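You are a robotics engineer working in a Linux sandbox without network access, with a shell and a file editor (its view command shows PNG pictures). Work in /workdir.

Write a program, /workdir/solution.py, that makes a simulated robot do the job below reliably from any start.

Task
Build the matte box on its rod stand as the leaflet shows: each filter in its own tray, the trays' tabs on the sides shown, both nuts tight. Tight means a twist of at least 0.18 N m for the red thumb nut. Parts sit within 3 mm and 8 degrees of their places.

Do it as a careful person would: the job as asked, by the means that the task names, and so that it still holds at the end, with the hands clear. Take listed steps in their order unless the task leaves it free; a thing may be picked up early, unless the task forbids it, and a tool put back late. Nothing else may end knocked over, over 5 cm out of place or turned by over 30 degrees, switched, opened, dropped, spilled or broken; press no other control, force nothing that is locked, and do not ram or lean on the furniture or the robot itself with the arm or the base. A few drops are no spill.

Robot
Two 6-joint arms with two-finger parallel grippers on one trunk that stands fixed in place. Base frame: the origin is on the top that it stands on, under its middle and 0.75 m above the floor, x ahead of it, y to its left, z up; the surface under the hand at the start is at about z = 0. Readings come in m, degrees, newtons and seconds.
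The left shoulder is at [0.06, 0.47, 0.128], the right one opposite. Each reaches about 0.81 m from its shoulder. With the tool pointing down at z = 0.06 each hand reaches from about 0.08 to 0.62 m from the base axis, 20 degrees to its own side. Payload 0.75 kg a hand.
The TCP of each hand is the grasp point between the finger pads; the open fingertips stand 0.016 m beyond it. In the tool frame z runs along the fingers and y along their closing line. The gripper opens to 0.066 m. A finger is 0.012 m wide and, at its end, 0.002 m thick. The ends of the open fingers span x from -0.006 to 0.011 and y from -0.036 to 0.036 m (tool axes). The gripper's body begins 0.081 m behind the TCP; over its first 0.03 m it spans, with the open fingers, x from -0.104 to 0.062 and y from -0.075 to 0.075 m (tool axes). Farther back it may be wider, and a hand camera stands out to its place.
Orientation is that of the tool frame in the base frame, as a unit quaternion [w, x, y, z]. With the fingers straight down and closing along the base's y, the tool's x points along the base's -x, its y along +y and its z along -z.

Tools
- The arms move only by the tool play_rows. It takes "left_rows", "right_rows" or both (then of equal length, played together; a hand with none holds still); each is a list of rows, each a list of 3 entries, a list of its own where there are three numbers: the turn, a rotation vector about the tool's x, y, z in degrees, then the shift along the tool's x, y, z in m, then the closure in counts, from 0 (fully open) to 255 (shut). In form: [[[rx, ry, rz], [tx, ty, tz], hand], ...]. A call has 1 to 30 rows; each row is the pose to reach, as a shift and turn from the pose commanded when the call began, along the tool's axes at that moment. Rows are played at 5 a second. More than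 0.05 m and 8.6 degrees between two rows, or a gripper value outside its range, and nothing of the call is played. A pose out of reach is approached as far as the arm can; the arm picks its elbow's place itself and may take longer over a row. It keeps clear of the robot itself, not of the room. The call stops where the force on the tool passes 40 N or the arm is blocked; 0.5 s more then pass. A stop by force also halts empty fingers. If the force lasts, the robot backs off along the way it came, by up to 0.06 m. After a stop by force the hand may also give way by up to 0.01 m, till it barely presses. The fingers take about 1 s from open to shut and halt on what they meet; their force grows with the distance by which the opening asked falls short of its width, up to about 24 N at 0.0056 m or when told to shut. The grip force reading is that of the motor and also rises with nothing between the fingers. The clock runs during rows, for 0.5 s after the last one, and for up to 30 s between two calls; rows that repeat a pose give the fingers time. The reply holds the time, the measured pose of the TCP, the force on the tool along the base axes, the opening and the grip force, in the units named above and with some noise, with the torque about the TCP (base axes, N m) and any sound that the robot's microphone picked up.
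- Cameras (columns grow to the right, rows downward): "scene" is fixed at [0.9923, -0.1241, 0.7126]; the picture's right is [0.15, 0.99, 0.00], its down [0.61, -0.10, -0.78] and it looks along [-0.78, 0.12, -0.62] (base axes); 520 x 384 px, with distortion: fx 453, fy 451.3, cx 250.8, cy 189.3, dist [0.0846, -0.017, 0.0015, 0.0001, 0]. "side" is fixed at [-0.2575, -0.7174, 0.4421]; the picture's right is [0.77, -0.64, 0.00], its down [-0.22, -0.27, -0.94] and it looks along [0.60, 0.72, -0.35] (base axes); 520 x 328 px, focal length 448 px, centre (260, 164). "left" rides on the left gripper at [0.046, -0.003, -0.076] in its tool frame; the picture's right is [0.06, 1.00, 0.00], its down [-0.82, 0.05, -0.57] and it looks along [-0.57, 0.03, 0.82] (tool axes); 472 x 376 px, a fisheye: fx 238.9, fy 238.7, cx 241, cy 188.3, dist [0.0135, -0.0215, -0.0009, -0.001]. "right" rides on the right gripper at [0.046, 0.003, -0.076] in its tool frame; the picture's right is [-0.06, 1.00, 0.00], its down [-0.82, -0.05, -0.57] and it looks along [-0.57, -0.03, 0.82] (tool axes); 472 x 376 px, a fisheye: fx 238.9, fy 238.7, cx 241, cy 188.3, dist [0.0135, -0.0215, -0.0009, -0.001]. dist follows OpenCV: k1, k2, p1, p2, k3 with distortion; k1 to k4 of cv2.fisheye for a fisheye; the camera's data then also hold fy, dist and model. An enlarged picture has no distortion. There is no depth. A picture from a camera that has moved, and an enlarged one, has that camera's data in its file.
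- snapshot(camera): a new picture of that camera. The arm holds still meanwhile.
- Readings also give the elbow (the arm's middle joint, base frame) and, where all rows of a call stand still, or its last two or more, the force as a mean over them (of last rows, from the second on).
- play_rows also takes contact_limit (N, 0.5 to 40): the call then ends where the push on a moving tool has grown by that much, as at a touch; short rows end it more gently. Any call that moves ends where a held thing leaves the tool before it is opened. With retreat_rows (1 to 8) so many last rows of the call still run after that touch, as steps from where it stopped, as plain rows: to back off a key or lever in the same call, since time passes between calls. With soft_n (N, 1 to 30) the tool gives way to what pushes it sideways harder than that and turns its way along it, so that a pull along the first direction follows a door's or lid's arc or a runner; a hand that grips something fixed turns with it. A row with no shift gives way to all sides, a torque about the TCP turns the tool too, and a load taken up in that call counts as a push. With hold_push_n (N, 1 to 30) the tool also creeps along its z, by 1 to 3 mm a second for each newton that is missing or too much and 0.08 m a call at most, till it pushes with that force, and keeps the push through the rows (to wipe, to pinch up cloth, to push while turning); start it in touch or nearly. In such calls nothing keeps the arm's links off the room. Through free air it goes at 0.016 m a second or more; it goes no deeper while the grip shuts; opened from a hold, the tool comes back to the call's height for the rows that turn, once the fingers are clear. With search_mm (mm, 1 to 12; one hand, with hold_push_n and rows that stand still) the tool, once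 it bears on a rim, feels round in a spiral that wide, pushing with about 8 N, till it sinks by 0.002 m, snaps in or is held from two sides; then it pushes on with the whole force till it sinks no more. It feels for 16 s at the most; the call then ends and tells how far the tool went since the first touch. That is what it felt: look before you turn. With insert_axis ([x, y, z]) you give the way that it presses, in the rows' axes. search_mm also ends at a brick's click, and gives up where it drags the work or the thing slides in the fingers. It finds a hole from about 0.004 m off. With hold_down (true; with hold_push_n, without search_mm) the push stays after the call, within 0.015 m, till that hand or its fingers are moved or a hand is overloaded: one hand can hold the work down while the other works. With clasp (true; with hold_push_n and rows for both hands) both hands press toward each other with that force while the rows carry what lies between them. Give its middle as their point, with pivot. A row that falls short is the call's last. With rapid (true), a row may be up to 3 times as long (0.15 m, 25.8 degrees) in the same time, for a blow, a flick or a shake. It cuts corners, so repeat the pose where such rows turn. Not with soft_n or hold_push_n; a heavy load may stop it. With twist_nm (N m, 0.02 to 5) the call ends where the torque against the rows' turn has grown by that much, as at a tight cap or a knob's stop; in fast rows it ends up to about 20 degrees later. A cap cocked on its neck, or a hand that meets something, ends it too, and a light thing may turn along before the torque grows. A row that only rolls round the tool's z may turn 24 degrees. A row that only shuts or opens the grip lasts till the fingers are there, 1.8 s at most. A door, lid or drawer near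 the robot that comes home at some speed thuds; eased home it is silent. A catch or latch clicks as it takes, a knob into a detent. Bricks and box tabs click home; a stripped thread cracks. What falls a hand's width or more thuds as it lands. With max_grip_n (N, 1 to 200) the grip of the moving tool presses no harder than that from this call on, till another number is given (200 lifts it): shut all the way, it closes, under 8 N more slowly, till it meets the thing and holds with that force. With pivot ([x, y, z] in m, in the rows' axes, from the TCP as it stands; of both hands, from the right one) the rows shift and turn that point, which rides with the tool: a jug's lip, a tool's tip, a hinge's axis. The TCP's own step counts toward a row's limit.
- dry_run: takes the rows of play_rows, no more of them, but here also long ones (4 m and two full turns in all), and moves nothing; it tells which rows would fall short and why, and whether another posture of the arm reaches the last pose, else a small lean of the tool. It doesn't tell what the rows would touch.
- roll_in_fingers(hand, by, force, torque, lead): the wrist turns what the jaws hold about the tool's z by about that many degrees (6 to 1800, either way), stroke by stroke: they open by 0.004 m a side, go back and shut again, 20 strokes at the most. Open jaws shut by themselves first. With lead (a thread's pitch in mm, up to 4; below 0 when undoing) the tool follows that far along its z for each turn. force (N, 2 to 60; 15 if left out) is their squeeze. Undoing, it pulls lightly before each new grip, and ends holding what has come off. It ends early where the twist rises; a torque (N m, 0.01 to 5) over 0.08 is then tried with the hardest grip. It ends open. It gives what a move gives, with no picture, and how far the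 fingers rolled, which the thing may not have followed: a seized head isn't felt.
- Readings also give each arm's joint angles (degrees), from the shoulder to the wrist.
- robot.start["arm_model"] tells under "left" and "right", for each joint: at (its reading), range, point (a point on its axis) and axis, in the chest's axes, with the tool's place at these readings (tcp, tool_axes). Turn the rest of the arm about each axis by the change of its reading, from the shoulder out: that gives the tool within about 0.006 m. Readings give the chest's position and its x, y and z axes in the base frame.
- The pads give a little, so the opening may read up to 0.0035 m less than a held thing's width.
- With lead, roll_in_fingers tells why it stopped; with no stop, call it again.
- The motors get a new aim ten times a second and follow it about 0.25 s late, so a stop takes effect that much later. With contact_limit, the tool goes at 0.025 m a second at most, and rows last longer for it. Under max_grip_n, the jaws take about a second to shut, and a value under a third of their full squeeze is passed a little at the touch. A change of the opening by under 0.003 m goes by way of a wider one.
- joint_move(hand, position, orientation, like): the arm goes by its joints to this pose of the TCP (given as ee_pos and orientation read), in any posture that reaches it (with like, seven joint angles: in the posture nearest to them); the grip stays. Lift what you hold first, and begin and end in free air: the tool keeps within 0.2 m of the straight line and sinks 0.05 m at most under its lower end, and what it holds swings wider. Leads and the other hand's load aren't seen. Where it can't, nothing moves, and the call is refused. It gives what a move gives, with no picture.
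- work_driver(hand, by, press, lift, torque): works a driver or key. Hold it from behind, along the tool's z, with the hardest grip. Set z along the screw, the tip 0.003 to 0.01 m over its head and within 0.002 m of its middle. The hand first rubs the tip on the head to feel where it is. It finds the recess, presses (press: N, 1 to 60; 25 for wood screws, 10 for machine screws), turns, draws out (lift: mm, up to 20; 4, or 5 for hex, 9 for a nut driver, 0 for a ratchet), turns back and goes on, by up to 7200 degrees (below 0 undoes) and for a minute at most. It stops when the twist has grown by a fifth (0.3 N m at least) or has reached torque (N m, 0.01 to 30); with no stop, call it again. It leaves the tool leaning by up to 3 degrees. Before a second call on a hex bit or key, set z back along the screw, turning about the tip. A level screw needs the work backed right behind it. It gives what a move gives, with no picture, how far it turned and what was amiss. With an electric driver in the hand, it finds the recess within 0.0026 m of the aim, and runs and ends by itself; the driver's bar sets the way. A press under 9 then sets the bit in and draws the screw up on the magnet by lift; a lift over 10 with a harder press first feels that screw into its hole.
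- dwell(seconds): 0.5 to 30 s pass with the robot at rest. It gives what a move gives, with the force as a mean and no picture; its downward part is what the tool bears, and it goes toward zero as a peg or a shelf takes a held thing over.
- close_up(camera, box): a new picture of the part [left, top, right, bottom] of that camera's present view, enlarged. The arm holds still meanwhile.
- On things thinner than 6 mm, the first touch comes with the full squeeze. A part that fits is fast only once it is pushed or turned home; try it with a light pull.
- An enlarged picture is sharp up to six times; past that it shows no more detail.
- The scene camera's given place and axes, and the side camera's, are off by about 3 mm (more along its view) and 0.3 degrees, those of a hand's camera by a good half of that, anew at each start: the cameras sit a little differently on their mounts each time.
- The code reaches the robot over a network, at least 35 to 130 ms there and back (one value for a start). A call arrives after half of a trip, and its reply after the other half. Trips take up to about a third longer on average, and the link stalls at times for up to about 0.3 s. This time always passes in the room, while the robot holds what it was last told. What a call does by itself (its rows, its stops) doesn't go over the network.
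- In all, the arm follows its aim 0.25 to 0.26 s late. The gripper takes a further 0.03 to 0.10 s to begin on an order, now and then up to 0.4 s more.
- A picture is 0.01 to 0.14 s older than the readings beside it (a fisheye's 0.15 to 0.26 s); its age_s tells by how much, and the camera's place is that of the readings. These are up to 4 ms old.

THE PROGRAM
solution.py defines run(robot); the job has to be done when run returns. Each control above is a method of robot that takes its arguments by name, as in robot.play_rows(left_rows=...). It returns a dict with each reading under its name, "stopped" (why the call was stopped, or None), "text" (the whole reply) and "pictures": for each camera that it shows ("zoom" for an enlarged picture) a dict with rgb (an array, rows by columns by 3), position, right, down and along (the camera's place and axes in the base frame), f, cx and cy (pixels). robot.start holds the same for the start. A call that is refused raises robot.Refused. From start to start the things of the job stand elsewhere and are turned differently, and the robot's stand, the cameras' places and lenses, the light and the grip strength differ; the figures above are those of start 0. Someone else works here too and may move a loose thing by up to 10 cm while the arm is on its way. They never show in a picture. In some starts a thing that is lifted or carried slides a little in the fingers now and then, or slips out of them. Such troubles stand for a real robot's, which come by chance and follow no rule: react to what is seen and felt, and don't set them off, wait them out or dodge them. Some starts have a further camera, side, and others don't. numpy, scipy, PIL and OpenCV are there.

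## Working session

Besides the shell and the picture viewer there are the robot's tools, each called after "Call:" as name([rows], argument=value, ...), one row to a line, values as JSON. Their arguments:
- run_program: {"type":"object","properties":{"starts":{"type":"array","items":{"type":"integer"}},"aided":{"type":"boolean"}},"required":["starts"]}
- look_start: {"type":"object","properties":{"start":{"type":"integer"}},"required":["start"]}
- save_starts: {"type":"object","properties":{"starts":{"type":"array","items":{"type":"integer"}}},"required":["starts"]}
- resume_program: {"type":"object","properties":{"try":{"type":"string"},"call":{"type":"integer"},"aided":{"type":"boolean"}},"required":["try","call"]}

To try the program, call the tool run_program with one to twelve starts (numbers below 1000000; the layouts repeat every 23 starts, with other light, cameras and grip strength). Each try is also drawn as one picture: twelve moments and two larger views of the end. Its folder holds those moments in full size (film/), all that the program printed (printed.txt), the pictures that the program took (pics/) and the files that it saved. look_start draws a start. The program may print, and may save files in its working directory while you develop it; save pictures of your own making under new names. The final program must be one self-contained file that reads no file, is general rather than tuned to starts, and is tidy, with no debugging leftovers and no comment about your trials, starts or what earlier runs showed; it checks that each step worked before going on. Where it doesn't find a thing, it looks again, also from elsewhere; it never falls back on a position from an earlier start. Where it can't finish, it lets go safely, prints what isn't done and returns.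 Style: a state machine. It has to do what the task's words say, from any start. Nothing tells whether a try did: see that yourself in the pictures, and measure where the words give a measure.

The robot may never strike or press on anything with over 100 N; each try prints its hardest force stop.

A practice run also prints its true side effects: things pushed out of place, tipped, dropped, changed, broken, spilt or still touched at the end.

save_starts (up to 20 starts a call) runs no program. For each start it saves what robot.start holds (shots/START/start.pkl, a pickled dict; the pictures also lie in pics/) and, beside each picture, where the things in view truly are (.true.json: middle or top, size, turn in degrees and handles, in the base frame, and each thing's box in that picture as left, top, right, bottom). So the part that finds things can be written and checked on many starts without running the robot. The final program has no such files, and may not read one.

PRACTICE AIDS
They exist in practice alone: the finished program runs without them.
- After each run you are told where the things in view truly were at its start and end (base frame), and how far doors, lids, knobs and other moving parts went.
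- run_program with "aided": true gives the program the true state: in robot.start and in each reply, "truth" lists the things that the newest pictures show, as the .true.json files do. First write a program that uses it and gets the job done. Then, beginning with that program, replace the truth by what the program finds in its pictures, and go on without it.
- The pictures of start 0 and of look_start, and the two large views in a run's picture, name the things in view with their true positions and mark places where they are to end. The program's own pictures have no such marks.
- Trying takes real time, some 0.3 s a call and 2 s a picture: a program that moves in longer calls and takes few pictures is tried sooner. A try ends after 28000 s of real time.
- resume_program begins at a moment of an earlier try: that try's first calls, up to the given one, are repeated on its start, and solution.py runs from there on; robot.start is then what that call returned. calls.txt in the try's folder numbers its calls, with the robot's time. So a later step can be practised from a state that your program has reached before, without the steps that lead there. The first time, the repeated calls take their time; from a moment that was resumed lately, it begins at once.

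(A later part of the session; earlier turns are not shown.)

```bash
cd /workdir; cat src/h_plan.py
```

```text
# ---------------------------------------------------------------- grips, and choosing among them

PINCH = np.array([4.2, 0.0, 13.0]) * MM
BACK_OFF = 0.04
LAST_WAY = 0.022
RISE = 0.035
AMPLE = 11.5
PITCH = 1.0 * MM


class Grip:
    """A way to hold a thing (mm, degrees). Leaning above zero puts the camera under the wrist."""

    tilt = np.eye(4)

    def __init__(self, point, closing, leaning, thickness, opening, cost=0.0, toward=-UP):
        y = unit(closing)
        self.way = turn(y, -leaning)[:3, :3] @ toward
        R = np.c_[np.cross(y, self.way), y, self.way]
        self.T = pose(R, np.array(point) * MM - R @ PINCH)
        self.thickness, self.opening, self.leaning, self.cost = thickness * MM, opening * MM, leaning, cost
        self.release = self.thickness + 9 * MM

    def backed(self, distance=BACK_OFF):
        return shift(*-distance * self.way) @ self.T

    def solids(self, T, back=0.0):
        T = T @ self.backed(back)
        return [(FINGERS[s], T @ shift(0, s * self.opening / 2, 0)) for s in SIDES] + [(HAND, T)]


class Scoop(Grip):
    """A way to come to a grip on a filter that lies with its x up: one finger goes under it and tilts it by an angle."""

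    def __init__(self, grip, degrees):
        self.way, self.opening, pinch = grip.way, OPEN, apply(grip.T, PINCH)
        hinge = pinch + self.way * ((FILTER.points - pinch) @ self.way).max()
        self.tilt = pivoted(hinge, turn(np.cross((1, 0, 0), self.way), degrees))
        while FILTER.distance([pinch - 0.013 * self.way])[0] < 0:
            pinch = pinch - 0.5 * MM * self.way
        tips = apply(self.tilt @ grip.T, [(PINCH[0], s * OPEN / 2, FINGERS[s].high[2]) for s in SIDES])
        self.T = shift(-8 * MM) @ shift(*pinch - tips[tips[:, 0].argmin()]) @ self.tilt @ grip.T

    def backed(self, distance=BACK_OFF):
        return shift(0.6 * max(distance - LAST_WAY, 0)) @ super().backed(distance)


class Nudge(Grip):
    """A way to set the shut fingertips just behind the foot of the housing's wall."""

    def __init__(self, azimuth, leaning, roll):
        R = turn("z", azimuth) @ turn("y", -leaning) @ pose(DOWN) @ turn("z", roll)
        super().__init__((0, 0, 0), R[:3, 1], 0, 0, 2.5, 0.03 * (abs(azimuth) + abs(leaning - 45)), R[:3, 2])
        tips = apply(self.T, FINGERS[1].points[FINGERS[1].points[:, 2] > PINCH[2]])
        self.T = shift(4 * MM - tips[:, 0].max(), 0, 10 * MM - tips[:, 2].min()) @ self.T


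def both_ways(point, axis, leanings, thickness, opening, cost=0.0, best=0):
    return [Grip(point, s * np.eye(3)["xy".index(axis)], a, thickness, opening, cost + 0.08 * abs(a - best))
            for s in SIDES for a in leanings]


def clear_of(shape, grips):
    """Those grips at which the open hand gets to the shape without touching it."""
    alone = Obstacles([(shape, shift(0, 0, 1))])
    return [grip for grip in grips if all(alone.clearance(grip.solids(shift(0, 0, 1), back)) > 0 for back in (0, 0.01, 0.02))]


def nut_grips(leaning):
    point, cost = (0, 0, 8.5 if abs(leaning) < 120 else 5.5), min(0.08 * abs(leaning - 20), 5)
    return [Grip(point, turn("z", a)[:3, 0], leaning, 26, opening, cost + (opening < 40)) for a in range(0, 360, 15) for opening in (46, 35)]


LEANINGS = (0, 12, -12, 24, -24, 36, -36, 48, -48)
GRIPS = {
    HOUSING: [Grip((11, s * 35, 88), (u, 0, 0), -s * u * a, 4.7, 34, 0.08 * a) for s in SIDES for u in SIDES for a in range(0, 49, 12)],
    TRAY: both_ways((0, 64.5, 115), "y", LEANINGS + (58, -58), 27, 46, best=-30),
    FILTER: both_ways((0, 0, 78), "x", LEANINGS, 4, 24) + both_ways((0, 0, 94), "x", LEANINGS[:7], 4, 13, 5),
    HOOD: both_ways((1.9, 0, 109.5), "y", LEANINGS, 44, 64) + both_ways((1.9, 0, 111.5), "x", LEANINGS, 19, 38, 1),
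    FLAG: clear_of(FLAG, both_ways((-38, 0, 24), "y", LEANINGS, 40, 60) + both_ways((-38, 0, 29), "y", LEANINGS, 40, 60, 2)
                   + both_ways((-37, 0, 32), "x", LEANINGS, 16, 32, 4)),
}
NUT_GRIPS = [nut_grips(leaning) for leaning in (15, -15, 25, -25, 35, -35, 45, -45, 55, 0, 70, -70, 90, -90, 110, -110, 138, -138)]
CORNER_GRIPS = [Grip((0, s * 34, 76), (u, 0, 0), s * u * a, 4, 24, 0.02 * a)
                for s in SIDES for u in SIDES for a in (45, 60, 75, 88)]
PINCHES = {
    HOUSING: [((x, 0, 3), "z", 6) for x in (-36, 36)] + [((36, s * 56, z), "y", 8.5) for s in SIDES for z in (50, 92)]
             + [((11, s * 35, 92), "x", 4.7) for s in SIDES],
    TRAY: [((0, 64.5, 116), "y", 27), ((0, 67, 116), "z", 28), ((0, 64.5, 116), "x", 10)]
          + [((0, s * 51.2, z), "y", 9.7) for s in SIDES for z in (30, 75)] + [((0, y, 2.7), "z", 5.4) for y in (-25, 25)],
    HOOD: [((1.9, 0, 113), "y", 44), ((1.9, 0, 113), "x", 19)],
    FLAG: [((-38, 0, 27), "y", 40), ((-37, 0, 32), "x", 16), ((-37, 0, 7), "y", 32), ((-37, 0, 7), "x", 4)],
}
SHOVES = [Grip((-62, 0, 4 + 0.09 * abs(a)), (0, s, 0), s * a, 0, 42, 0.05 * abs(a)) for s in SIDES for a in (0, 10, -10, -20, -30)]
NUDGES = clear_of(HOUSING, [Nudge(*angles) for angles in product((0, 25, -25), (35, 45, 55), range(0, 360, 45))])


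@cache
def spare_grips(shape):
    """Grips from all sides, for a thing that doesn't stand as it should."""
    if shape is FILTER:
        return CORNER_GRIPS
    grips = []
    for (point, axis, thickness), s, leaning in product(PINCHES[shape], SIDES, range(-165, 181, 15)):
        closing, toward = s * np.eye(3)["xyz".index(axis)], np.eye(3)[0] if axis == "z" else -UP
        back = turn(closing, -leaning)[:3, :3] @ toward * 2
        grips.append(Grip(point - back, closing, leaning, thickness, thickness + 18, 2, toward))
    return clear_of(shape, grips)


@cache
def leave_room(grip, other):
    """Whether two hands can have these grips on one thing at once."""
    return all(Obstacles(grip.solids(shift(0, 0, 1), a)).clearance(other.solids(shift(0, 0, 1), b)) > 0.01
               for a, b in ((0, 0), (0, BACK_OFF), (BACK_OFF, 0)))


class Stop:
    """A pose at which an arm takes a thing up or lets it go, and how far it rises straight from there."""

    def __init__(self, world, arm, thing, T, rise=RISE, letting_go=False, scoop=0):
        self.arm, self.thing, self.T, self.rise, self.letting_go, self.scoop = arm, thing, T, rise, letting_go, scoop
        self.obstacles, self.eases, self.rooms = world.obstacles(arm, [thing], alone=True), {}, {}

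    def way_to(self, grip):
        return Scoop(grip, self.scoop) if self.scoop else grip

    def postures(self, grip):
        way = self.way_to(grip)
        poses = [self.T @ way.T, self.T @ way.backed(), shift(0, 0, self.rise) @ self.T @ way.tilt @ grip.T]
        return [self.arm.posture_for(T, exact=False) for T in poses]

    def ease(self, grip):
        if grip not in self.eases:
            postures = self.postures(grip)
            ease = min(self.arm.kin.ease(q) for q in postures)
            self.eases[grip] = ease if ease < 0 or np.ptp(postures, axis=0).max() < 60 * DEG else -90.0
            for distance, angle in (gap(T, self.T @ grip.T) for arm, T in self.thing.misses if arm is self.arm):
                self.eases[grip] = min(self.eases[grip], 15) * (0.6 if distance < 0.02 and angle < 35 else 1)
        return self.eases[grip]

    def room(self, grip):
        if grip not in self.rooms:
            width = grip.release if self.letting_go else self.way_to(grip).opening
            parts = [self.arm.parts(q, width) for q in self.postures(grip)]
            self.rooms[grip] = min(min(self.obstacles.clearance(solids[:2], 0.006), self.obstacles.clearance(solids[2:4], 0.012) - 0.004)
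                                   for solids in parts)
        return self.rooms[grip]


def best_grip(grips, stops, beat=-np.inf):
    """The merit of the grip that suits all these stops best, and that grip; None if none has more merit than asked."""
    hopes = []
    for grip in grips:
        ease = 15.0
        for stop in stops:
            ease = min(ease, stop.ease(grip)) if ease > 2 else ease
        if ease > 2:
            hopes.append((ease - grip.cost, grip))
    best = None
    for hope, grip in sorted(hopes, key=lambda item: -item[0]):
        if hope <= beat:
            break
        room = 0.008
        for stop in stops:
            room = min(room, stop.room(grip)) if room > 0.5 * MM else room
        merit = hope - 1.5 * max(0.0, 4 - room / MM)
        if room > 0.5 * MM and merit > beat:
            best, beat = grip, merit
    return beat, best


class Leg:
    """One carry: the stop that it starts from, the grip, and the pose to which the thing goes."""

    def __init__(self, merit=-np.inf, start=None, grip=None, goal=None, kind=None, then=None):
        self.merit, self.start, self.grip, self.goal, self.kind, self.then = merit, start, grip, goal, kind, then
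        self.arm, self.thing = (start.arm, start.thing) if start else (None, None)


def best_of(legs):
    return max(legs, key=lambda leg: leg.merit, default=Leg())


class Seat:
    """Where a part belongs on its host (mm): its place there, the height at which it meets its guides, the points of
    it that meet them first, the play there, the side to come from, and the height at which it is let go."""

    def __init__(self, thing, host, place, entry, mates, play, aside=(0, 0), drop=0, degrees=0):
        self.thing, self.host, self.local = thing, host, shift(*np.array(place) * MM) @ turn("z", degrees)
        self.entry, self.mates, self.play, self.aside, self.drop = (np.array(v) * MM for v in (entry, mates, play, aside, drop))
        self.loose = 6 * MM * (thing.shape is NUT)

    def above(self, height, beside=(0, 0)):
        return self.host.T @ shift(*beside, height) @ self.local

    @property
    def T(self):
        return self.above(0.0)

    def turn_to(self, T):
        """Takes the heading of this pose, for a part that may sit either way round."""
        if self.thing.shape in (NUT, FILTER):
            degrees = heading(inv(self.T) @ T)
            self.local = self.local @ turn("z", degrees if self.thing.shape is NUT else 180 * round(degrees / 180))

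    def offset(self, height=0.0, beside=(0, 0)):
        """How far the mating points are from where they should be at this height, along the part's axes."""
        return apply(inv(self.above(height, beside)) @ self.thing.T, self.mates) - self.mates

    @property
    def height(self):
        return self.offset()[:, 2].max()

    def sunk(self, within):
        return (np.abs(self.offset()[:, :2]) < self.play + within).all() and self.height < self.entry - 1.5 * MM

    @property
    def engaged(self):
        """Whether the part is in its guides."""
        return self.sunk(2 * MM)

    @property
    def mishaps(self):
        """Poses on the host in which one end of a filter has gone down beside its groove."""
        ends = self.mates if self.thing.shape is FILTER else ()
        return [self.local @ pivoted(end, turn("z", s * 4.3)) for end in ends for s in SIDES]

    def confine(self):
        """Brings the pose of a part that sits here back to within the play of its guides."""
        link, points = self.thing.link, np.vstack([self.mates, self.mates + self.entry * UP])
        off = np.abs(apply(inv(self.local) @ link.T, points) - points) / np.r_[self.play + 0.7 * MM, MM]
        link.T = blend(self.local, link.T, 1 / max(1.0, off.max()))


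class Swing:
    """The longest free stroke, clockwise from one heading to another, that an arm with this lean can give a nut."""

    def __init__(self, world, seat, arm, leaning):
        self.seat, self.arm, self.height = seat, arm, 0.0
        self.grip, self.first, self.last = Grip((0, 0, 9), (1, 0, 0), leaning, 26, 35), 0, 0
        obstacles, postures = world.obstacles(arm, [seat.thing], alone=True), []
        for degrees in range(0, 360, 5):
            q = arm.posture_for(self.tool(degrees), exact=False)
            parts = arm.parts(q, self.grip.opening) if arm.kin.ease(q) > 3 else None
            free = parts and obstacles.clearance(parts[:2], 0.003) > 0.002 and obstacles.clearance(parts[2:4], 0.006) > 0.005
            postures.append(q if free else None)
        run = 0
        for k in range(144):
            q, before = postures[k % 72], postures[(k - 1) % 72]
            run = run + 5 if q is not None and before is not None and np.abs(q - before).max() < 14 * DEG else 0
            if run > self.first - self.last:
                self.first, self.last = 5 * k, 5 * k - run
        self.height, self.span = max(seat.height, 0.0), self.first - self.last
        self.at = self.middle = (self.first + self.last) / 2

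    def tool(self, degrees):
        return self.seat.above(self.height) @ turn("z", degrees) @ self.grip.T

    def arc(self, a, b, step=7.5):
        headings = np.linspace(a, b, 2 + int(0.999 * abs(b - a) / step))[1:]
        return [self.arm.posture_for(self.tool(degrees)) for degrees in headings]


class Planner(Finder):
    def carry(self, thing, start, end, kind):
        """The best leg between two stops. A nut may arrive turned any way."""
        if thing.shape is not NUT:
            spare = spare_grips(thing.shape) if max(lean(start.T), lean(end.T)) > 40 else []
            merit, grip = best_grip(GRIPS[thing.shape] + spare, [start, end])
            return Leg(merit, start, grip, end.T, kind)
        best = Leg()
        for grips in NUT_GRIPS:
            firsts, seconds = ([grip for grip in grips if (stop.T @ grip.T)[2, 2] < -0.5] for stop in (start, end))
            merit, first = best_grip(firsts, [start], best.merit) if seconds else (0, None)
            other, second = best_grip(seconds, [end], best.merit) if first else (0, None)
            if second:
                best = Leg(min(merit, other), start, first, end.T @ second.T @ inv(first.T), kind)
            if best.merit > AMPLE:
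                break
        return best

    def free_places(self, thing, postures, most):
        """Poses on the board between the two arms at which a thing may be put down in these postures."""
        obstacles, poses = self.obstacles(self.left, [thing, self.board], alone=True), []
        shoulders = np.array([T[:2, 3] for _, T in self.trunk[:2]])
        places = sorted(product(np.arange(-0.238, 0.03, 0.02), np.arange(-0.22, 0.23, 0.02)),
                        key=lambda place: np.linalg.norm(shoulders - place, axis=1).max())
        for R in postures:
            chosen, level = [], lying(thing.shape, R, 0, 0)
            for T in (shift(*place) @ level for place in places):
                if (len(chosen) < most and all(gap(T, other)[0] > 0.07 for other in chosen)
                        and (ground(apply(T, thing.shape.points), -0.005) == 0).all()
                        and obstacles.clearance([(thing.shape, T)], 0.02, -1) > (0.019 if thing.shape is NUT else 0.011)):
                    chosen.append(T)
            poses += chosen
        return poses

    def rests(self, thing):
        """Poses in which a thing may be put down the right way up."""
        if thing in self.racks:
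            return [self.racks[thing].T @ turn("z", a) for a in (0, 180)]
        if thing.shape is NUT:
            return self.free_places(thing, [np.eye(4)], 8)
        poses = [self.stand.T @ shift(0.024, 0, 0.04) @ turn("z", a) for a in (90, -90) if thing is self.housing]
        return poses + self.free_places(thing, [turn("z", a) @ resting(thing.shape)[0] for a in range(0, 360, 45)], 3)

    def side_rests(self, thing):
        """Poses in which a thing may be laid on its side, to be taken up again from another."""
        sides = [turn("y", 90)] if thing.shape is NUT else [R for R in resting(thing.shape) if 80 < lean(R) < 125]
        return [] if thing.shape is FILTER else self.free_places(thing, [turn("z", a) @ R for R in sides for a in range(0, 360, 45)], 2)

    def stops(self, thing, T, rise=RISE):
        return [Stop(self, arm, thing, T, rise) for arm in self.arms]

    def starts(self, thing, T, rise=RISE):
        """The stops at which a thing may be taken up. A fallen filter may be taken by any edge, and be scooped."""
        if thing.shape is not FILTER or lean(T) < 5:
            return self.stops(thing, T, rise)
        poses = [T @ turn("z", 180 if T[2, 0] < 0 else 0) @ pivoted(FILTER.middle, turn("x", a)) for a in range(0, 360, 90)]
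        return [Stop(self, arm, thing, T, scoop=angle) for angle in (0, 16, 30) for T in poses for arm in self.arms]

    def link(self, thing, starts, ends, kind):
        """The best leg from one of these stops to one of those. A filter or a fallen part may change hands on the way."""
        best = best_of(self.carry(thing, a, b, kind) for a, b in product(starts, ends) if a.arm is b.arm)
        if best.merit < 5 and (thing.shape is FILTER or thing.shape is not NUT and lean(starts[0].T) > 40 > lean(ends[0].T)):
            detour = best_of(self.by_way_of_hands(thing, a, b, kind) for a, b in product(starts, ends) if a.arm is not b.arm)
            best = detour if detour.merit > best.merit + 4 else best
        return best

    def by_way_of_rests(self, thing, starts, ends):
        """The first of the fewest and easiest legs that lead to these ends by way of rests."""
        waiting, goals, best = [self.stops(thing, T) for T in self.rests(thing)], [(np.inf, ends)], Leg()
        for depth in range(3):
            reached = []
            for stops in waiting:
                worth = max(min(bound, self.link(thing, stops, goal, "rest").merit + 1) for bound, goal in goals)
                reached.append((worth, stops))
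                if worth - 4 * depth > best.merit:
                    leg = self.link(thing, starts, stops, "rest")
                    leg.merit = min(leg.merit, worth) - 4 * depth
                    best = best_of([best, leg])
                if best.merit > AMPLE - 8 * depth:
                    return best
            if best.merit > 3:
                break
            goals = sorted(reached, key=lambda item: -item[0])[:6]
            waiting = [stops for worth, stops in reached if worth < 7]
            waiting += [self.stops(thing, T) for T in self.side_rests(thing)] if depth == 0 else []
            if not waiting or not goals:
                break
        return best

    def shove(self, thing, a, b):
        """The best leg that pushes a lying filter from one place to another with the fingertips."""
        frame = shift(*a) @ turn("z", np.arctan2(*(b - a)[::-1]) / DEG)
        frame = shift(0, 0, ground(apply(frame, (-0.06, 0, 0)))) @ frame
        poses = [frame @ shift(way) for way in np.linspace(0, np.linalg.norm(b - a) + 5 * MM, 4)]
        legs = []
        for arm in self.arms:
            stops = [Stop(self, arm, thing, T) for T in poses]
            merit, grip = best_grip(SHOVES, stops)
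            legs.append(Leg(merit, stops[0], grip, poses[-1], "shove"))
        return best_of(legs)

    def by_way_of_edge(self, thing):
        """A leg that shoves a lying filter toward where it juts out over the board's edge, and can be scooped."""
        R = swing_onto(thing.T[:3, 0] * np.sign(thing.T[2, 0]), UP) @ pose(thing.T[:3, :3])
        origin, axes, flat = thing.middle[:2], 0.01 * R[:2, 1:3], lying(FILTER, R, 0, 0)
        obstacles = self.obstacles(self.left, [thing, self.board], alone=True)

        def place(cell):
            return origin + axes @ (cell.real, cell.imag)

        @cache
        def margins(cell):
            inside = (BOARD.high[:2] - np.abs(place(cell))).min()
            return np.array([inside - 0.014, obstacles.clearance([(FILTER, shift(*place(cell)) @ flat)], 0.004, -1) - 0.003])

        steps = [complex(*step) for step in product((-1, 0, 1), repeat=2) if any(step)]
        paths, seen, tried = [(step, [0]) for step in steps if self.shove(thing, origin, place(2 * step)).grip], {0}, []
        for _ in range(3):
            longer = []
            for step, path in paths:
                cell = path[-1] + step
                while (margins(cell) >= np.minimum(0, margins(0) + 0.2 * MM * abs(cell) - MM)).all():
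                    longer += [path + [cell]] * (cell not in seen)
                    seen.add(cell)
                    cell += step
            for path in sorted(longer, key=lambda path: np.abs(np.diff(path)).sum()):
                end = path[-1]
                if 0 <= margins(end)[0] < 0.014 and margins(end)[1] >= 0 and all(abs(end - other) > 4 for other in tried):
                    tried.append(end)
                    starts = self.starts(thing, shift(*place(end)) @ flat)[-8:]
                    if max(best_grip(GRIPS[FILTER] + CORNER_GRIPS, [start])[0] for start in starts) > 6:
                        leg = self.shove(thing, origin, place(path[1] * min(1, 15 / abs(path[1]))))
                        if leg.grip:
                            return leg
            paths = list(product(steps, longer))
        return Leg()

    def meeting(self, thing, giver, grip, taker, other):
        """The best pose in the air at which one hand can take a thing from the other, and its merit."""
        best, obstacles = (-np.inf, None), self.obstacles(giver, [thing], alone=True)
        for R in (np.eye(4), swing_onto(grip.way + other.way, -UP)):
            for x, y, degrees in product((-0.2, -0.12), (0.0, 0.07, 0.14), range(0, 360, 30)) if best[0] < 8 else ():
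                T = shift(x, y, 0.22) @ turn("z", degrees) @ R @ shift(*-thing.shape.middle)
                postures = [(arm, arm.posture_for(T @ g.backed(back), exact=False))
                            for arm, g in ((giver, grip), (taker, other)) for back in (0, BACK_OFF)]
                ease = min(arm.kin.ease(q) for arm, q in postures)
                if ease > max(best[0], 2):
                    solids = [arm.parts(q, 0.03)[:4] for arm, q in postures[::2]]
                    if (obstacles.clearance(solids[0] + solids[1] + [(thing.shape, T)]) > 0.02
                            and Obstacles(solids[0]).clearance(solids[1][3:]) > 0.025):
                        best = (ease, T)
        return best

    def by_way_of_hands(self, thing, start, end, kind):
        """A leg that ends in the other hand. A filter may arrive either way round."""
        best, firsts = Leg(), [(best_grip([grip], [start])[0], grip) for grip in spare_grips(thing.shape)]
        firsts = sorted((item for item in firsts if item[0] > 0), key=lambda item: -item[0])[:10]
        for degrees in (0, 180) if thing.shape is FILTER else (0,):
            goal = Stop(self, end.arm, thing, end.T @ turn("z", degrees), end.rise, end.letting_go)
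            for (merit, grip), other in product(firsts, GRIPS[thing.shape]):
                merit = min(merit, best_grip([other], [goal])[0] + 2)
                if merit > best.merit and leave_room(grip, other):
                    ease, T = self.meeting(thing, start.arm, grip, end.arm, other)
                    best = best_of([best, Leg(min(merit, ease), start, grip, T, "pass", Leg(0, goal, other, goal.T, kind))])
        return best

    def ends(self, seat, thing):
        return [Stop(self, arm, thing, seat.above(seat.drop), seat.entry + 0.022 - seat.drop, True) for arm in self.arms]

    def pair_off(self, one, other):
        """Gives each stud the nut that is easiest to bring to it."""
        merits = []
        for _ in range(2):
            legs = [self.plan(seat) for seat in (one, other)]
            merits.append(min(leg.merit - 5 * (leg.kind != "fit") for leg in legs))
            if merits[-1] > 5 or merits[-1] > merits[0]:
                return
            one.thing, other.thing = other.thing, one.thing

    def out_of_the_way(self, seat, studs):
        """A leg that moves a nut which the mounted housing would put out of reach, or None."""
        starts = {stud.thing: self.stops(stud.thing, stud.thing.T) for stud in studs}
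        self.everything.append(Thing("housing", HOUSING, seat.T))
        legs = []
        for nut, stops in starts.items():
            later = (self.carry(nut, Stop(self, end.arm, nut, nut.T), end, "fit") for stud in studs for end in self.ends(stud, nut))
            if not any(leg.merit > 3 for leg in later):
                legs.append(self.by_way_of_rests(nut, stops, self.ends(studs[0], nut)))
        self.everything.pop()
        return best_of(legs) if best_of(legs).merit > 3 else None

    def best_nudge(self):
        stops = self.stops(self.housing, self.housing.T, 0.0)
        return best_of(Leg(merit, stop, nudge) for stop in stops for merit, nudge in [best_grip(NUDGES, [stop])])

    def best_swing(self, seat):
        swings = [Swing(self, seat, arm, s * leaning) for arm in self.arms for s in SIDES for leaning in (14, 20, 27, 35)]
        return max(swings, key=lambda swing: swing.span - 0.3 * abs(swing.grip.leaning))

    def plan(self, seat):
        """The next leg on a part's way to its seat."""
        thing = seat.thing
        rise = seat.entry + 0.015 - seat.offset()[:, 2].min() if seat.sunk(0.012) else RISE
        starts, ends = self.starts(thing, thing.T, rise), self.ends(seat, thing)
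        best = self.link(thing, starts, ends, "fit")
        if best.merit < 5:
            detour = self.by_way_of_rests(thing, starts, ends)
            best = detour if detour.merit > best.merit + 4 else best
        if best.merit < 1 and thing.shape is FILTER and lean(thing.T) > 5:
            best = best_of([self.by_way_of_edge(thing), best])
        return best


def seats_of(kit):
    """The steps of the leaflet, in its order."""
    def ends(x, y):
        return [(x, -y, 0), (x, y, 0)]

    return [Seat(kit.housing, kit.stand, (-18, 0, 40), 20.5, ends(-32, 28), (0.7, 0.7)),
            *(Seat(nut, kit.stand, (-50.6, y, 46), 14.5, [(0, 0, 0)], (1.0, 1.0), drop=7) for nut, y in zip(kit.nuts, (28, -28))),
            Seat(kit.blue, kit.housing, (19, 0, 6), 100, ends(0, 56), (0.7, 1.0)),
            Seat(kit.grey, kit.blue, (0, 0, 5.4), 100.6, ends(0, 50), (0.7, 1.0), (0, -14), drop=24),
            Seat(kit.yellow, kit.housing, (32.9, 0, 6), 100, ends(0, 56), (0.7, 1.0), (10, 0), degrees=180),
            Seat(kit.orange, kit.yellow, (0, 0, 5.4), 100.6, ends(0, 50), (0.7, 1.0), (-6, -14), drop=24),
            Seat(kit.hood, kit.housing, (73.95, 0, 6), 100, ends(-30.15, 56), (0.8, 1.0), (10, 0)),
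            Seat(kit.flag, kit.hood, (39.8, 0, 105), 17, ends(-37, 16), (0.7, 0.6))]
```

```bash
cd /workdir; cat src/i_skills.py
```

```text
# ---------------------------------------------------------------- skills: taking, carrying, fitting and screwing

HELD = ((4, 0.7, 4), (2, 6, 2))
LOOSE = ((6, 6, 1), (1.5, 1.5, 4))
FALLEN = ((6, 6, 5), (6, 6, 6))
RACKED = ((1.2, 1.2, 0.5), (1.5, 1.5, 1))
GUIDED = ((0.5, 0.6, 4), (0.4, 0.5, 0.4))
DROPPED = ((1.4, 0.6, 4), (0.8, 1.2, 1.4))
SEATED = ((0.5, 0.6, 0.15), (0.1, 0.2, 0.6))
STANDING = ((0.4, 0.4, 0.02), (0.01, 0.01, 0.25))
PECKS = np.array([(0, 0), (1, 0), (-1, 0), (0, -1), (0, 1), (1, -1), (-1, 1), (-1, -1), (1, 1)])
NOWHERE = np.zeros((0, 3))
LIGHT_GRIP = 22.5 * MM
TWIST = 0.19
WRENCH = 40


class Setback(Exception):
    """A step did not work out."""


def require(condition, what):
    if not condition:
        raise Setback(what)


class Hands(Planner):
    eyes = ()

    def go(self, arm, goal):
        arrived = self.visit(arm, goal)
        self.check_hold(arm)
        require(arrived, f"the {arm.name} arm found no way")

    def holds(self, arm, grip):
        return max(grip.thickness - 4 * MM, 1.8 * MM) < arm.width < grip.thickness + 4 * MM

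    def check_hold(self, arm):
        thing = self.held(arm)
        if thing is not None and not self.holds(arm, thing.grip):
            thing.lose()
            raise Setback(f"the {thing.name} slipped out of the fingers")

    def tool_for(self, thing, T):
        return T @ inv(thing.link.T)

    # ---- measuring

    def measure(self, arms, thing, spread, spots=NOWHERE, host=None, guesses=()):
        """Fits the hands, a thing and what it goes on to wide pictures and to close-ups; tells whether it was seen."""
        wide, link = [self.orient(arm) for arm in arms], thing.link
        things = list(dict.fromkeys([thing, self.stand, self.housing, host] if host else [thing]))
        if thing.holder:
            about = inv(link.T) @ shift(*PINCH)
            nudges = [turn("y", a) for a in (4, -4, 9, -9)] + [shift(x * MM, 0, z * MM) for x, z in ((0, 5), (5, 0), (-5, 0), (0, 11))]
            nudges += [turn("y", a) for a in (16, -16, 25, -25)]
        else:
            about = pose(link.T[:3, :3].T, thing.shape.middle)
            nudges = [from_twist(1.2 * s * way * UNITS) for way in np.diag(np.ravel(spread)) if way.max() > 3 for s in SIDES]
        link.trust(spread, about)
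        for under in things[1:]:
            if under.shape is not TRAY:
                under.link.trust(STANDING if under is self.stand else SEATED, pose(None, under.shape.middle))
        for picture in wide:
            picture.bodies = self.bodies(things)
        starts = [link.T, *guesses] + [link.T @ about @ nudge @ inv(about) for nudge in nudges]
        best_fit(wide, link, starts, (6, 4, 2.5, 1.5), 5, enough=0.75)
        close = []
        for picture in wide:
            regions = [around(spot, 0.018) for spot in apply(thing.T, spots) if not picture.hidden(around(spot, 6 * MM)).all()]
            close += [self.close_up(picture.arm, region, things) for region in regions or [apply(thing.T, thing.shape.points)]]
        pictures = wide + [picture for picture in close if picture is not None]
        moved = np.abs(apply(link.T, thing.shape.points) - apply(link.expected, thing.shape.points)).max() > 2 * MM
        fit = best_fit(pictures, link, [link.T, link.expected][:1 + moved], (8, 5, 3, 1.5, 1), 7)
        seen = fit.merit(link, 1.5) > 0.5
        note("measure", thing, fit, pictures, host)
        if seen:
            self.learn(fit)
        else:
            for free in fit.columns:
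                free.T = free.expected
        for free in things:
            free.link.trust(None)
            if free.seat:
                free.seat.confine()
        return seen

    # ---- taking and leaving

    def reach(self, arm, T, back):
        """Comes straight to a pose from a short way off, with a correction on the way."""
        before = shift(*back) @ T
        require(self.slide(arm, before, rest=False), "the hand was stopped on its way in")
        error = pose_error(arm.T, before)
        self.correct(arm, 0.8 * error)
        self.slide(arm, T, step=0.005)
        note("reach", error / UNITS, pose_error(arm.T, T) / UNITS)
        if gap(arm.T, T)[0] > 2.5 * MM and self.held(arm) is None:
            self.correct(arm, 0.6 * pose_error(arm.T, T))
            self.slide(arm, before, rest=False)
            self.slide(arm, T, step=0.005)
            note("reach again", pose_error(arm.T, T) / UNITS)
        return gap(arm.T, T)[0] < 4 * MM

    def sight(self, arm, thing):
        """Measures a thing that no hand holds, and gives it up as lost if it isn't there."""
        fallen = thing.strayed and thing.shape is not NUT and not steady(thing.shape, thing.T, 2, 2 * MM)
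        seen = self.measure([arm], thing, RACKED if thing.firm else FALLEN if fallen else LOOSE)
        if not seen and thing.seat is None:
            thing.lose()
        require(seen, f"the {thing.name} isn't where it was")

    def approach(self, arm, thing, T, opening):
        """Brings the open hand to a pose in front of a thing and measures the thing from there."""
        start = arm.posture_for(T, exact=False)
        require(start is not None, f"the {thing.name} is out of reach")
        roomy = self.obstacles(arm, alone=thing.holder is None).clearance(arm.parts(start, OPEN)[:2]) > 8 * MM
        self.grip(arm, OPEN if roomy else opening)
        self.go(arm, start)
        if thing.holder is None:
            return self.sight(arm, thing)
        self.check_hold(thing.holder)
        require(self.measure([arm, thing.holder], thing, HELD), f"the {thing.name} wasn't seen in the hand")

    def close_on(self, arm, thing, grip, way):
        """Moves in on a thing that has just been measured, and shuts the fingers on it."""
        T = thing.T
        self.grip(arm, way.opening)
        self.slide(arm, T @ way.backed())
        if self.reach(arm, T @ way.T, -LAST_WAY * T[:3, :3] @ way.way):
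            if way is not grip:
                self.slide(arm, shift(0, 0, 3 * MM) @ T @ way.tilt @ grip.T, step=0.005)
            self.grip(arm, 0.0)
            note("gripped", arm.width / MM, pose_error(arm.T, T @ way.tilt @ grip.T) / UNITS)
            if self.holds(arm, grip):
                thing.put(T @ way.tilt, arm)
                thing.link.T[1, 3] -= (thing.link.T @ grip.T)[1, 3]
                thing.grip, thing.firm, thing.last_seen = grip, False, None
                return
        thing.misses.append((arm, T @ grip.T))
        self.withdraw(arm, way.opening)
        raise Setback(f"the fingers missed the {thing.name}")

    def push_along(self, arm, thing, start, end):
        """Shoves a lying thing with the fingertips, which glide on the ground from one pose to another."""
        way, behind = end[:3, 3] - start[:3, 3], 0.01 * unit(start[:3, 3] - end[:3, 3])
        require(self.reach(arm, shift(0, 0, -2 * MM) @ start, LAST_WAY * UP), f"the fingers didn't get behind the {thing.name}")
        self.slide(arm, shift(0, 0, -2 * MM) @ end, step=0.005)
        thing.put(shift(*way + behind / 2) @ thing.T)
        self.slide(arm, shift(*behind + 5 * MM * UP) @ arm.T)
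        self.slide(arm, arm.T @ shift(0, 0, -BACK_OFF))

    def lift(self, arm, height):
        self.slide(arm, shift(0, 0, height) @ arm.T)
        self.check_hold(arm)

    def withdraw(self, arm, width):
        """Opens the fingers and draws the hand back along them."""
        thing = self.held(arm)
        if thing is not None:
            thing.put(thing.T)
        self.grip(arm, width)
        self.slide(arm, arm.T @ shift(0, 0, -BACK_OFF))

    def set_down(self, thing, T):
        """Puts a held thing in its rack or on a free place."""
        arm, rack = thing.holder, self.racks.get(thing)
        if rack and gap(rack.T, T)[0] < 5 * MM:
            self.fit_in(Seat(thing, rack, (0, 0, 0), 20, [(0, -50, 0), (0, 50, 0)], (0.7, 1.0), degrees=heading(inv(rack.T) @ T)))
        else:
            self.go(arm, arm.posture_for(self.tool_for(thing, shift(0, 0, 0.03) @ T), exact=False))
            self.measure([arm], thing, HELD)
            self.reach(arm, self.tool_for(thing, shift(0, 0, -MM) @ T), 0.012 * UP)
            self.check_hold(arm)
            self.withdraw(arm, thing.grip.opening)
        thing.put(T)

    def put_aside(self, thing):
        for T in self.rests(thing) + self.side_rests(thing):
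            if best_grip([thing.grip], [Stop(self, thing.holder, thing, T)])[1]:
                return self.set_down(thing, T)
        raise Setback(f"there is no place to put the {thing.name} down")

    def let_down(self, thing):
        """Lowers a held thing as far as there is room under it, and lets it go."""
        arm, obstacles = thing.holder, self.obstacles(thing.holder)
        T = arm.T
        while (q := arm.posture_for(shift(0, 0, -3 * MM) @ T)) is not None and obstacles.clearance(self.moving(arm, q)) > 0:
            T = shift(0, 0, -3 * MM) @ T
        self.slide(arm, T)
        self.withdraw(arm, thing.grip.opening)

    def hand_over(self, thing, T, taker, grip):
        giver, opening = thing.holder, thing.grip.opening
        self.go(giver, giver.posture_for(self.tool_for(thing, T), exact=False))
        self.approach(taker, thing, thing.T @ grip.backed(), grip.opening)
        self.close_on(taker, thing, grip, grip)
        self.withdraw(giver, opening)
        self.check_hold(taker)

    # ---- fitting a part into its seat

    def lookout(self, seat, arm):
        """A posture from which this arm's camera sees the part in the other hand meet its guides, or else its front; or None."""
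        shape, worker, side = seat.thing.shape, seat.thing.holder, np.sign(arm.kin.shoulder[1])
        low = worker.posture_for(self.tool_for(seat.thing, seat.above(seat.drop)), exact=False)
        wishes = [(-side * azimuth, dip, distance, 0) for distance in (0.17, 0.2, 0.24, 0.29, 0.35)
                  for azimuth, dip in ((55, 45), (70, 45), (40, 45), (55, 30), (85, 45), (70, 30), (40, 30), (90, 30), (110, 35))]
        for points in (seat.mates, [(shape.high[0], y, 0) for y in (shape.low[1], shape.high[1])]):
            spots = apply(seat.above(seat.entry), points)
            seen = np.vstack([around(spot + 4 * MM * UP, 7 * MM) for spot in spots])
            q = self.view_posture(arm, spots.mean(0), wishes, seen, avoid=[] if low is None else self.moving(worker, low))
            if q is not None:
                break
        return q

    def watch(self, seat, arm):
        goal = self.lookout(seat, arm)
        if goal is not None:
            self.grip(arm, OPEN)
        return goal is not None and self.travel(arm, goal)

    def posture_over(self, seat, height, beside=(0, 0)):
        """The posture that holds the part so far (mm) above the mouth of its guides."""
        T = seat.above(seat.entry + height * MM, beside)
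        q = seat.thing.holder.posture_for(self.tool_for(seat.thing, T))
        require(q is not None, f"the {seat.thing.name}'s place is out of reach")
        return q

    def hover(self, seat, beside, tries):
        """Comes down to just over the guides, always the same way, till the readings show the part in line."""
        thing, arm = seat.thing, seat.thing.holder
        for attempt in range(tries):
            line = [self.posture_over(seat, height, beside) for height in (13, 10, 7, 5, 3)]
            way, inward = line[-1] - line[0], line[0] - self.posture_over(seat, 13, beside + seat.aside + MM)
            slack = np.sign(np.where(np.abs(way) > 0.08 * DEG, way, inward)) * np.maximum(0.5 * DEG - np.abs(way), 0)
            self.follow(arm, [line[0] - slack] * 2 + line, exact=True)
            self.check_hold(arm)
            offset = seat.offset(seat.entry + 3 * MM, beside)
            note("hover", offset.ravel() / MM)
            require(offset[:, 2].mean() < 6 * MM, f"the {thing.name} met something on its way down")
            if (np.abs(offset) < np.r_[0.7 * seat.play, 1.3 * MM]).all():
                return
            if attempt < max(tries - 1, 1):
                self.correct(arm, 0.7 * pose_error(arm.T, arm.pose_at(line[-1])))

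    def peck(self, seat, beside):
        """Goes on down into the guides' mouth; tells whether the readings show that the part went in."""
        arm = seat.thing.holder
        line = [self.posture_over(seat, height, beside) for height in (3, 2, 1, 0, -1.5, -3, -5)]
        self.follow(arm, line, exact=True, rest=False, onward=True)
        self.check_hold(arm)
        note("pecked", beside / MM, seat.offset(seat.entry).ravel() / MM)
        return seat.height < seat.entry - 2.2 * MM

    def rub(self, seat, beside, press, radius):
        """Rubs the part lightly on the mouth of its guides in a spiral (mm); tells whether the readings show that it went in."""
        arm, height = seat.thing.holder, (seat.height - seat.entry) / MM - press
        middle = beside - 0.5 * (seat.local[:3, :3] @ seat.offset(seat.entry, beside).mean(0))[:2]
        radii = np.r_[np.linspace(0.3, 1, 23), 0.7, 0.4] * radius * MM
        line = [self.posture_over(seat, height, middle + r * turn("z", 50 * k)[:2, 0]) for k, r in enumerate(radii)]
        line += [self.posture_over(seat, lower, beside) for lower in (height - 1, -5, -5.5)]
        self.follow(arm, line, exact=True, rest=False, onward=True)
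        self.check_hold(arm)
        note("rubbed", press, radius, seat.offset(seat.entry).ravel() / MM)
        return seat.height < seat.entry - 2.2 * MM

    def lower(self, seat):
        """Runs the part down its guides in short steps; tells whether it got far enough to be let go."""
        thing, arm = seat.thing, seat.thing.holder
        top, bottom = seat.height, seat.drop - 2 * MM * (seat.drop == 0)
        for height in np.linspace(top, bottom, 2 + int(abs(top - bottom) / 0.02))[1:]:
            self.slide(arm, self.tool_for(thing, seat.above(height)), step=0.005, rest=False)
            self.check_hold(arm)
            note("lowered", height / MM, seat.offset(height).ravel() / MM, self.reply[arm.name + "_ft_force"])
            if seat.height > height + 5 * MM:
                break
        return seat.height < seat.drop + max(5 * MM, 0.2 * seat.entry)

    def fit_in(self, seat):
        """Lines the held part up over its guides, lowers it into them and lets it go."""
        thing, arm = seat.thing, seat.thing.holder
        self.eyes = [arm]
        self.go(arm, self.posture_over(seat, 22, seat.aside))
        if self.watch(seat, self.other(arm)):
            self.eyes.append(self.other(arm))

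        def look():
            seen = self.measure(self.eyes, thing, HELD, NOWHERE if thing.shape is NUT else seat.mates, seat.host)
            require(seen, f"the {thing.name} wasn't seen in the hand")

        look()
        for beside in PECKS * (seat.play + 0.9 * MM):
            self.hover(seat, beside, 1)
            look()
            self.hover(seat, beside, 3)
            if self.peck(seat, beside) or self.rub(seat, beside, 2, 3) or self.rub(seat, beside, 3.5, 4):
                for _ in range(3):
                    look()
                    if not seat.engaged:
                        break
                    if self.lower(seat):
                        self.slide(arm, arm.T)
                        return self.withdraw(arm, thing.grip.release)
                    self.slide(arm, arm.T)
            self.lift(arm, 6 * MM - seat.offset(seat.entry)[:, 2].min())
        raise Setback(f"the {thing.name} didn't enter its guides")

    def push_home(self, seat, arm, grip):
        """Presses a part that sits too high down its guides with the shut fingertips."""
        thing = seat.thing
        point = apply(grip.T, PINCH)
        while thing.shape.distance([point])[0] < 0:
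            point = point + 0.5 * MM * UP
        tips = shift(*point) @ pose(grip.T[:3, :3]) @ shift(-PINCH[0], 0, -FINGERS[1].high[2])
        self.grip(arm, 2.5 * MM)
        self.go(arm, arm.posture_for(shift(0, 0, 0.03) @ thing.T @ tips))
        self.reach(arm, shift(0, 0, -3 * MM) @ seat.T @ tips, (seat.height + 0.012) * UP)
        self.slide(arm, shift(0, 0, 0.03) @ arm.T)
        self.grip(arm, grip.opening)

    # ---- screwing a nut down

    def nudge(self, arm, way):
        """Pushes the housing forward till both of its holes bear on their studs, which sets it square to the stand."""
        housing, start = self.housing, self.housing.T @ way.T
        self.grip(arm, way.opening)
        require(self.reach(arm, start, -LAST_WAY * start[:3, 2]), "the fingers didn't get behind the housing")
        self.slide(arm, housing.seat.above(0, (9 * MM, 0)) @ way.T, step=0.002)
        housing.put(housing.seat.above(0, (0.5 * MM, 0)), self.stand)
        self.slide(arm, start)
        self.slide(arm, start @ shift(0, 0, -BACK_OFF))

    def gauge(self, swing):
        """Measures how high the nut sits, and how the housing lies under it."""
        nut = swing.seat.thing
        nut.put(swing.seat.above(swing.height), self.stand)
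        require(self.measure([swing.arm], nut, GUIDED, host=self.stand), f"the {nut.name} wasn't seen on its stud")
        swing.height = max(swing.seat.height, 0.0)
        note("nut height", swing.seat.height / MM, self.housing)

    def enclose(self, swing):
        """Brings the open fingers round the nut."""
        T, swing.at = swing.tool(swing.middle), swing.middle
        self.slide(swing.arm, T @ shift(0, 0, -BACK_OFF))
        require(self.reach(swing.arm, T, -LAST_WAY * T[:3, 2]), "the fingers didn't get round the nut")

    def wind_back(self, swing, span):
        """Turns the open hand to where a stroke of this span begins; gives the headings of its two ends."""
        first = swing.middle + span / 2
        if first != swing.at:
            require(self.follow(swing.arm, swing.arc(swing.at, first), onward=True), "the hand was stopped at the nut")
            swing.at = first
        return first, first - span

    def stroke(self, swing, width, span):
        """Shuts the fingers to this width, turns the nut, lets it go and comes back."""
        arm, (first, last) = swing.arm, self.wind_back(swing, span)
        there, back = (self.aims_along(arm, swing.arc(a, b), True) for a, b in ((first, last), (last, first)))
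        counts = [closure(width)] * (len(there) + 2) + [closure(swing.grip.opening)] * (len(back) + 1)
        require(self.play(arm, [arm.aim] + there + there[-1:] * 2 + back, counts), "turning the nut was stopped")
        swing.height = max(swing.height - span / 360 * PITCH, 0.0)
        error = pose_error(arm.T, swing.tool(first))
        note("stroke", swing.height / MM, error / UNITS, self.reply["time"])
        self.correct(arm, 0.3 * error)

    def run_down(self, swing):
        """Turns the nut with a light grip till it is about down, with a look half way."""
        for height in (3.2 * MM, 0.6 * MM):
            if swing.height > height + 0.7 * MM:
                while swing.height > height:
                    self.stroke(swing, LIGHT_GRIP, swing.span)
                self.gauge(swing)

    def withstands(self, swing, span):
        """Turns the nut with the hardest grip and leaves it; tells whether the wrist felt the twist that is asked."""
        arm, ends = swing.arm, self.wind_back(swing, span)
        self.grip(arm, 0.0)
        self.follow(arm, swing.arc(*ends, 3), onward=True, rest=False, twist_nm=TWIST)
        felt = "torque" in (self.reply["stopped"] or "")
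        note("proof", felt, self.reply["stopped"])
        self.withdraw(arm, swing.grip.opening)
        self.anchor(arm)
        return felt

    def tighten(self, swing):
        """Turns the nut on till the hardest grip slips round it; tells whether it has withstood the twist that is asked."""
        span, proofs = min(swing.span, WRENCH), 0
        for attempt in range(6):
            if attempt:
                self.enclose(swing)
            for _ in range(4):
                self.stroke(swing, 0.0, span)
            proofs += self.withstands(swing, span)
            if proofs == 2:
                break
        return proofs > 0
```

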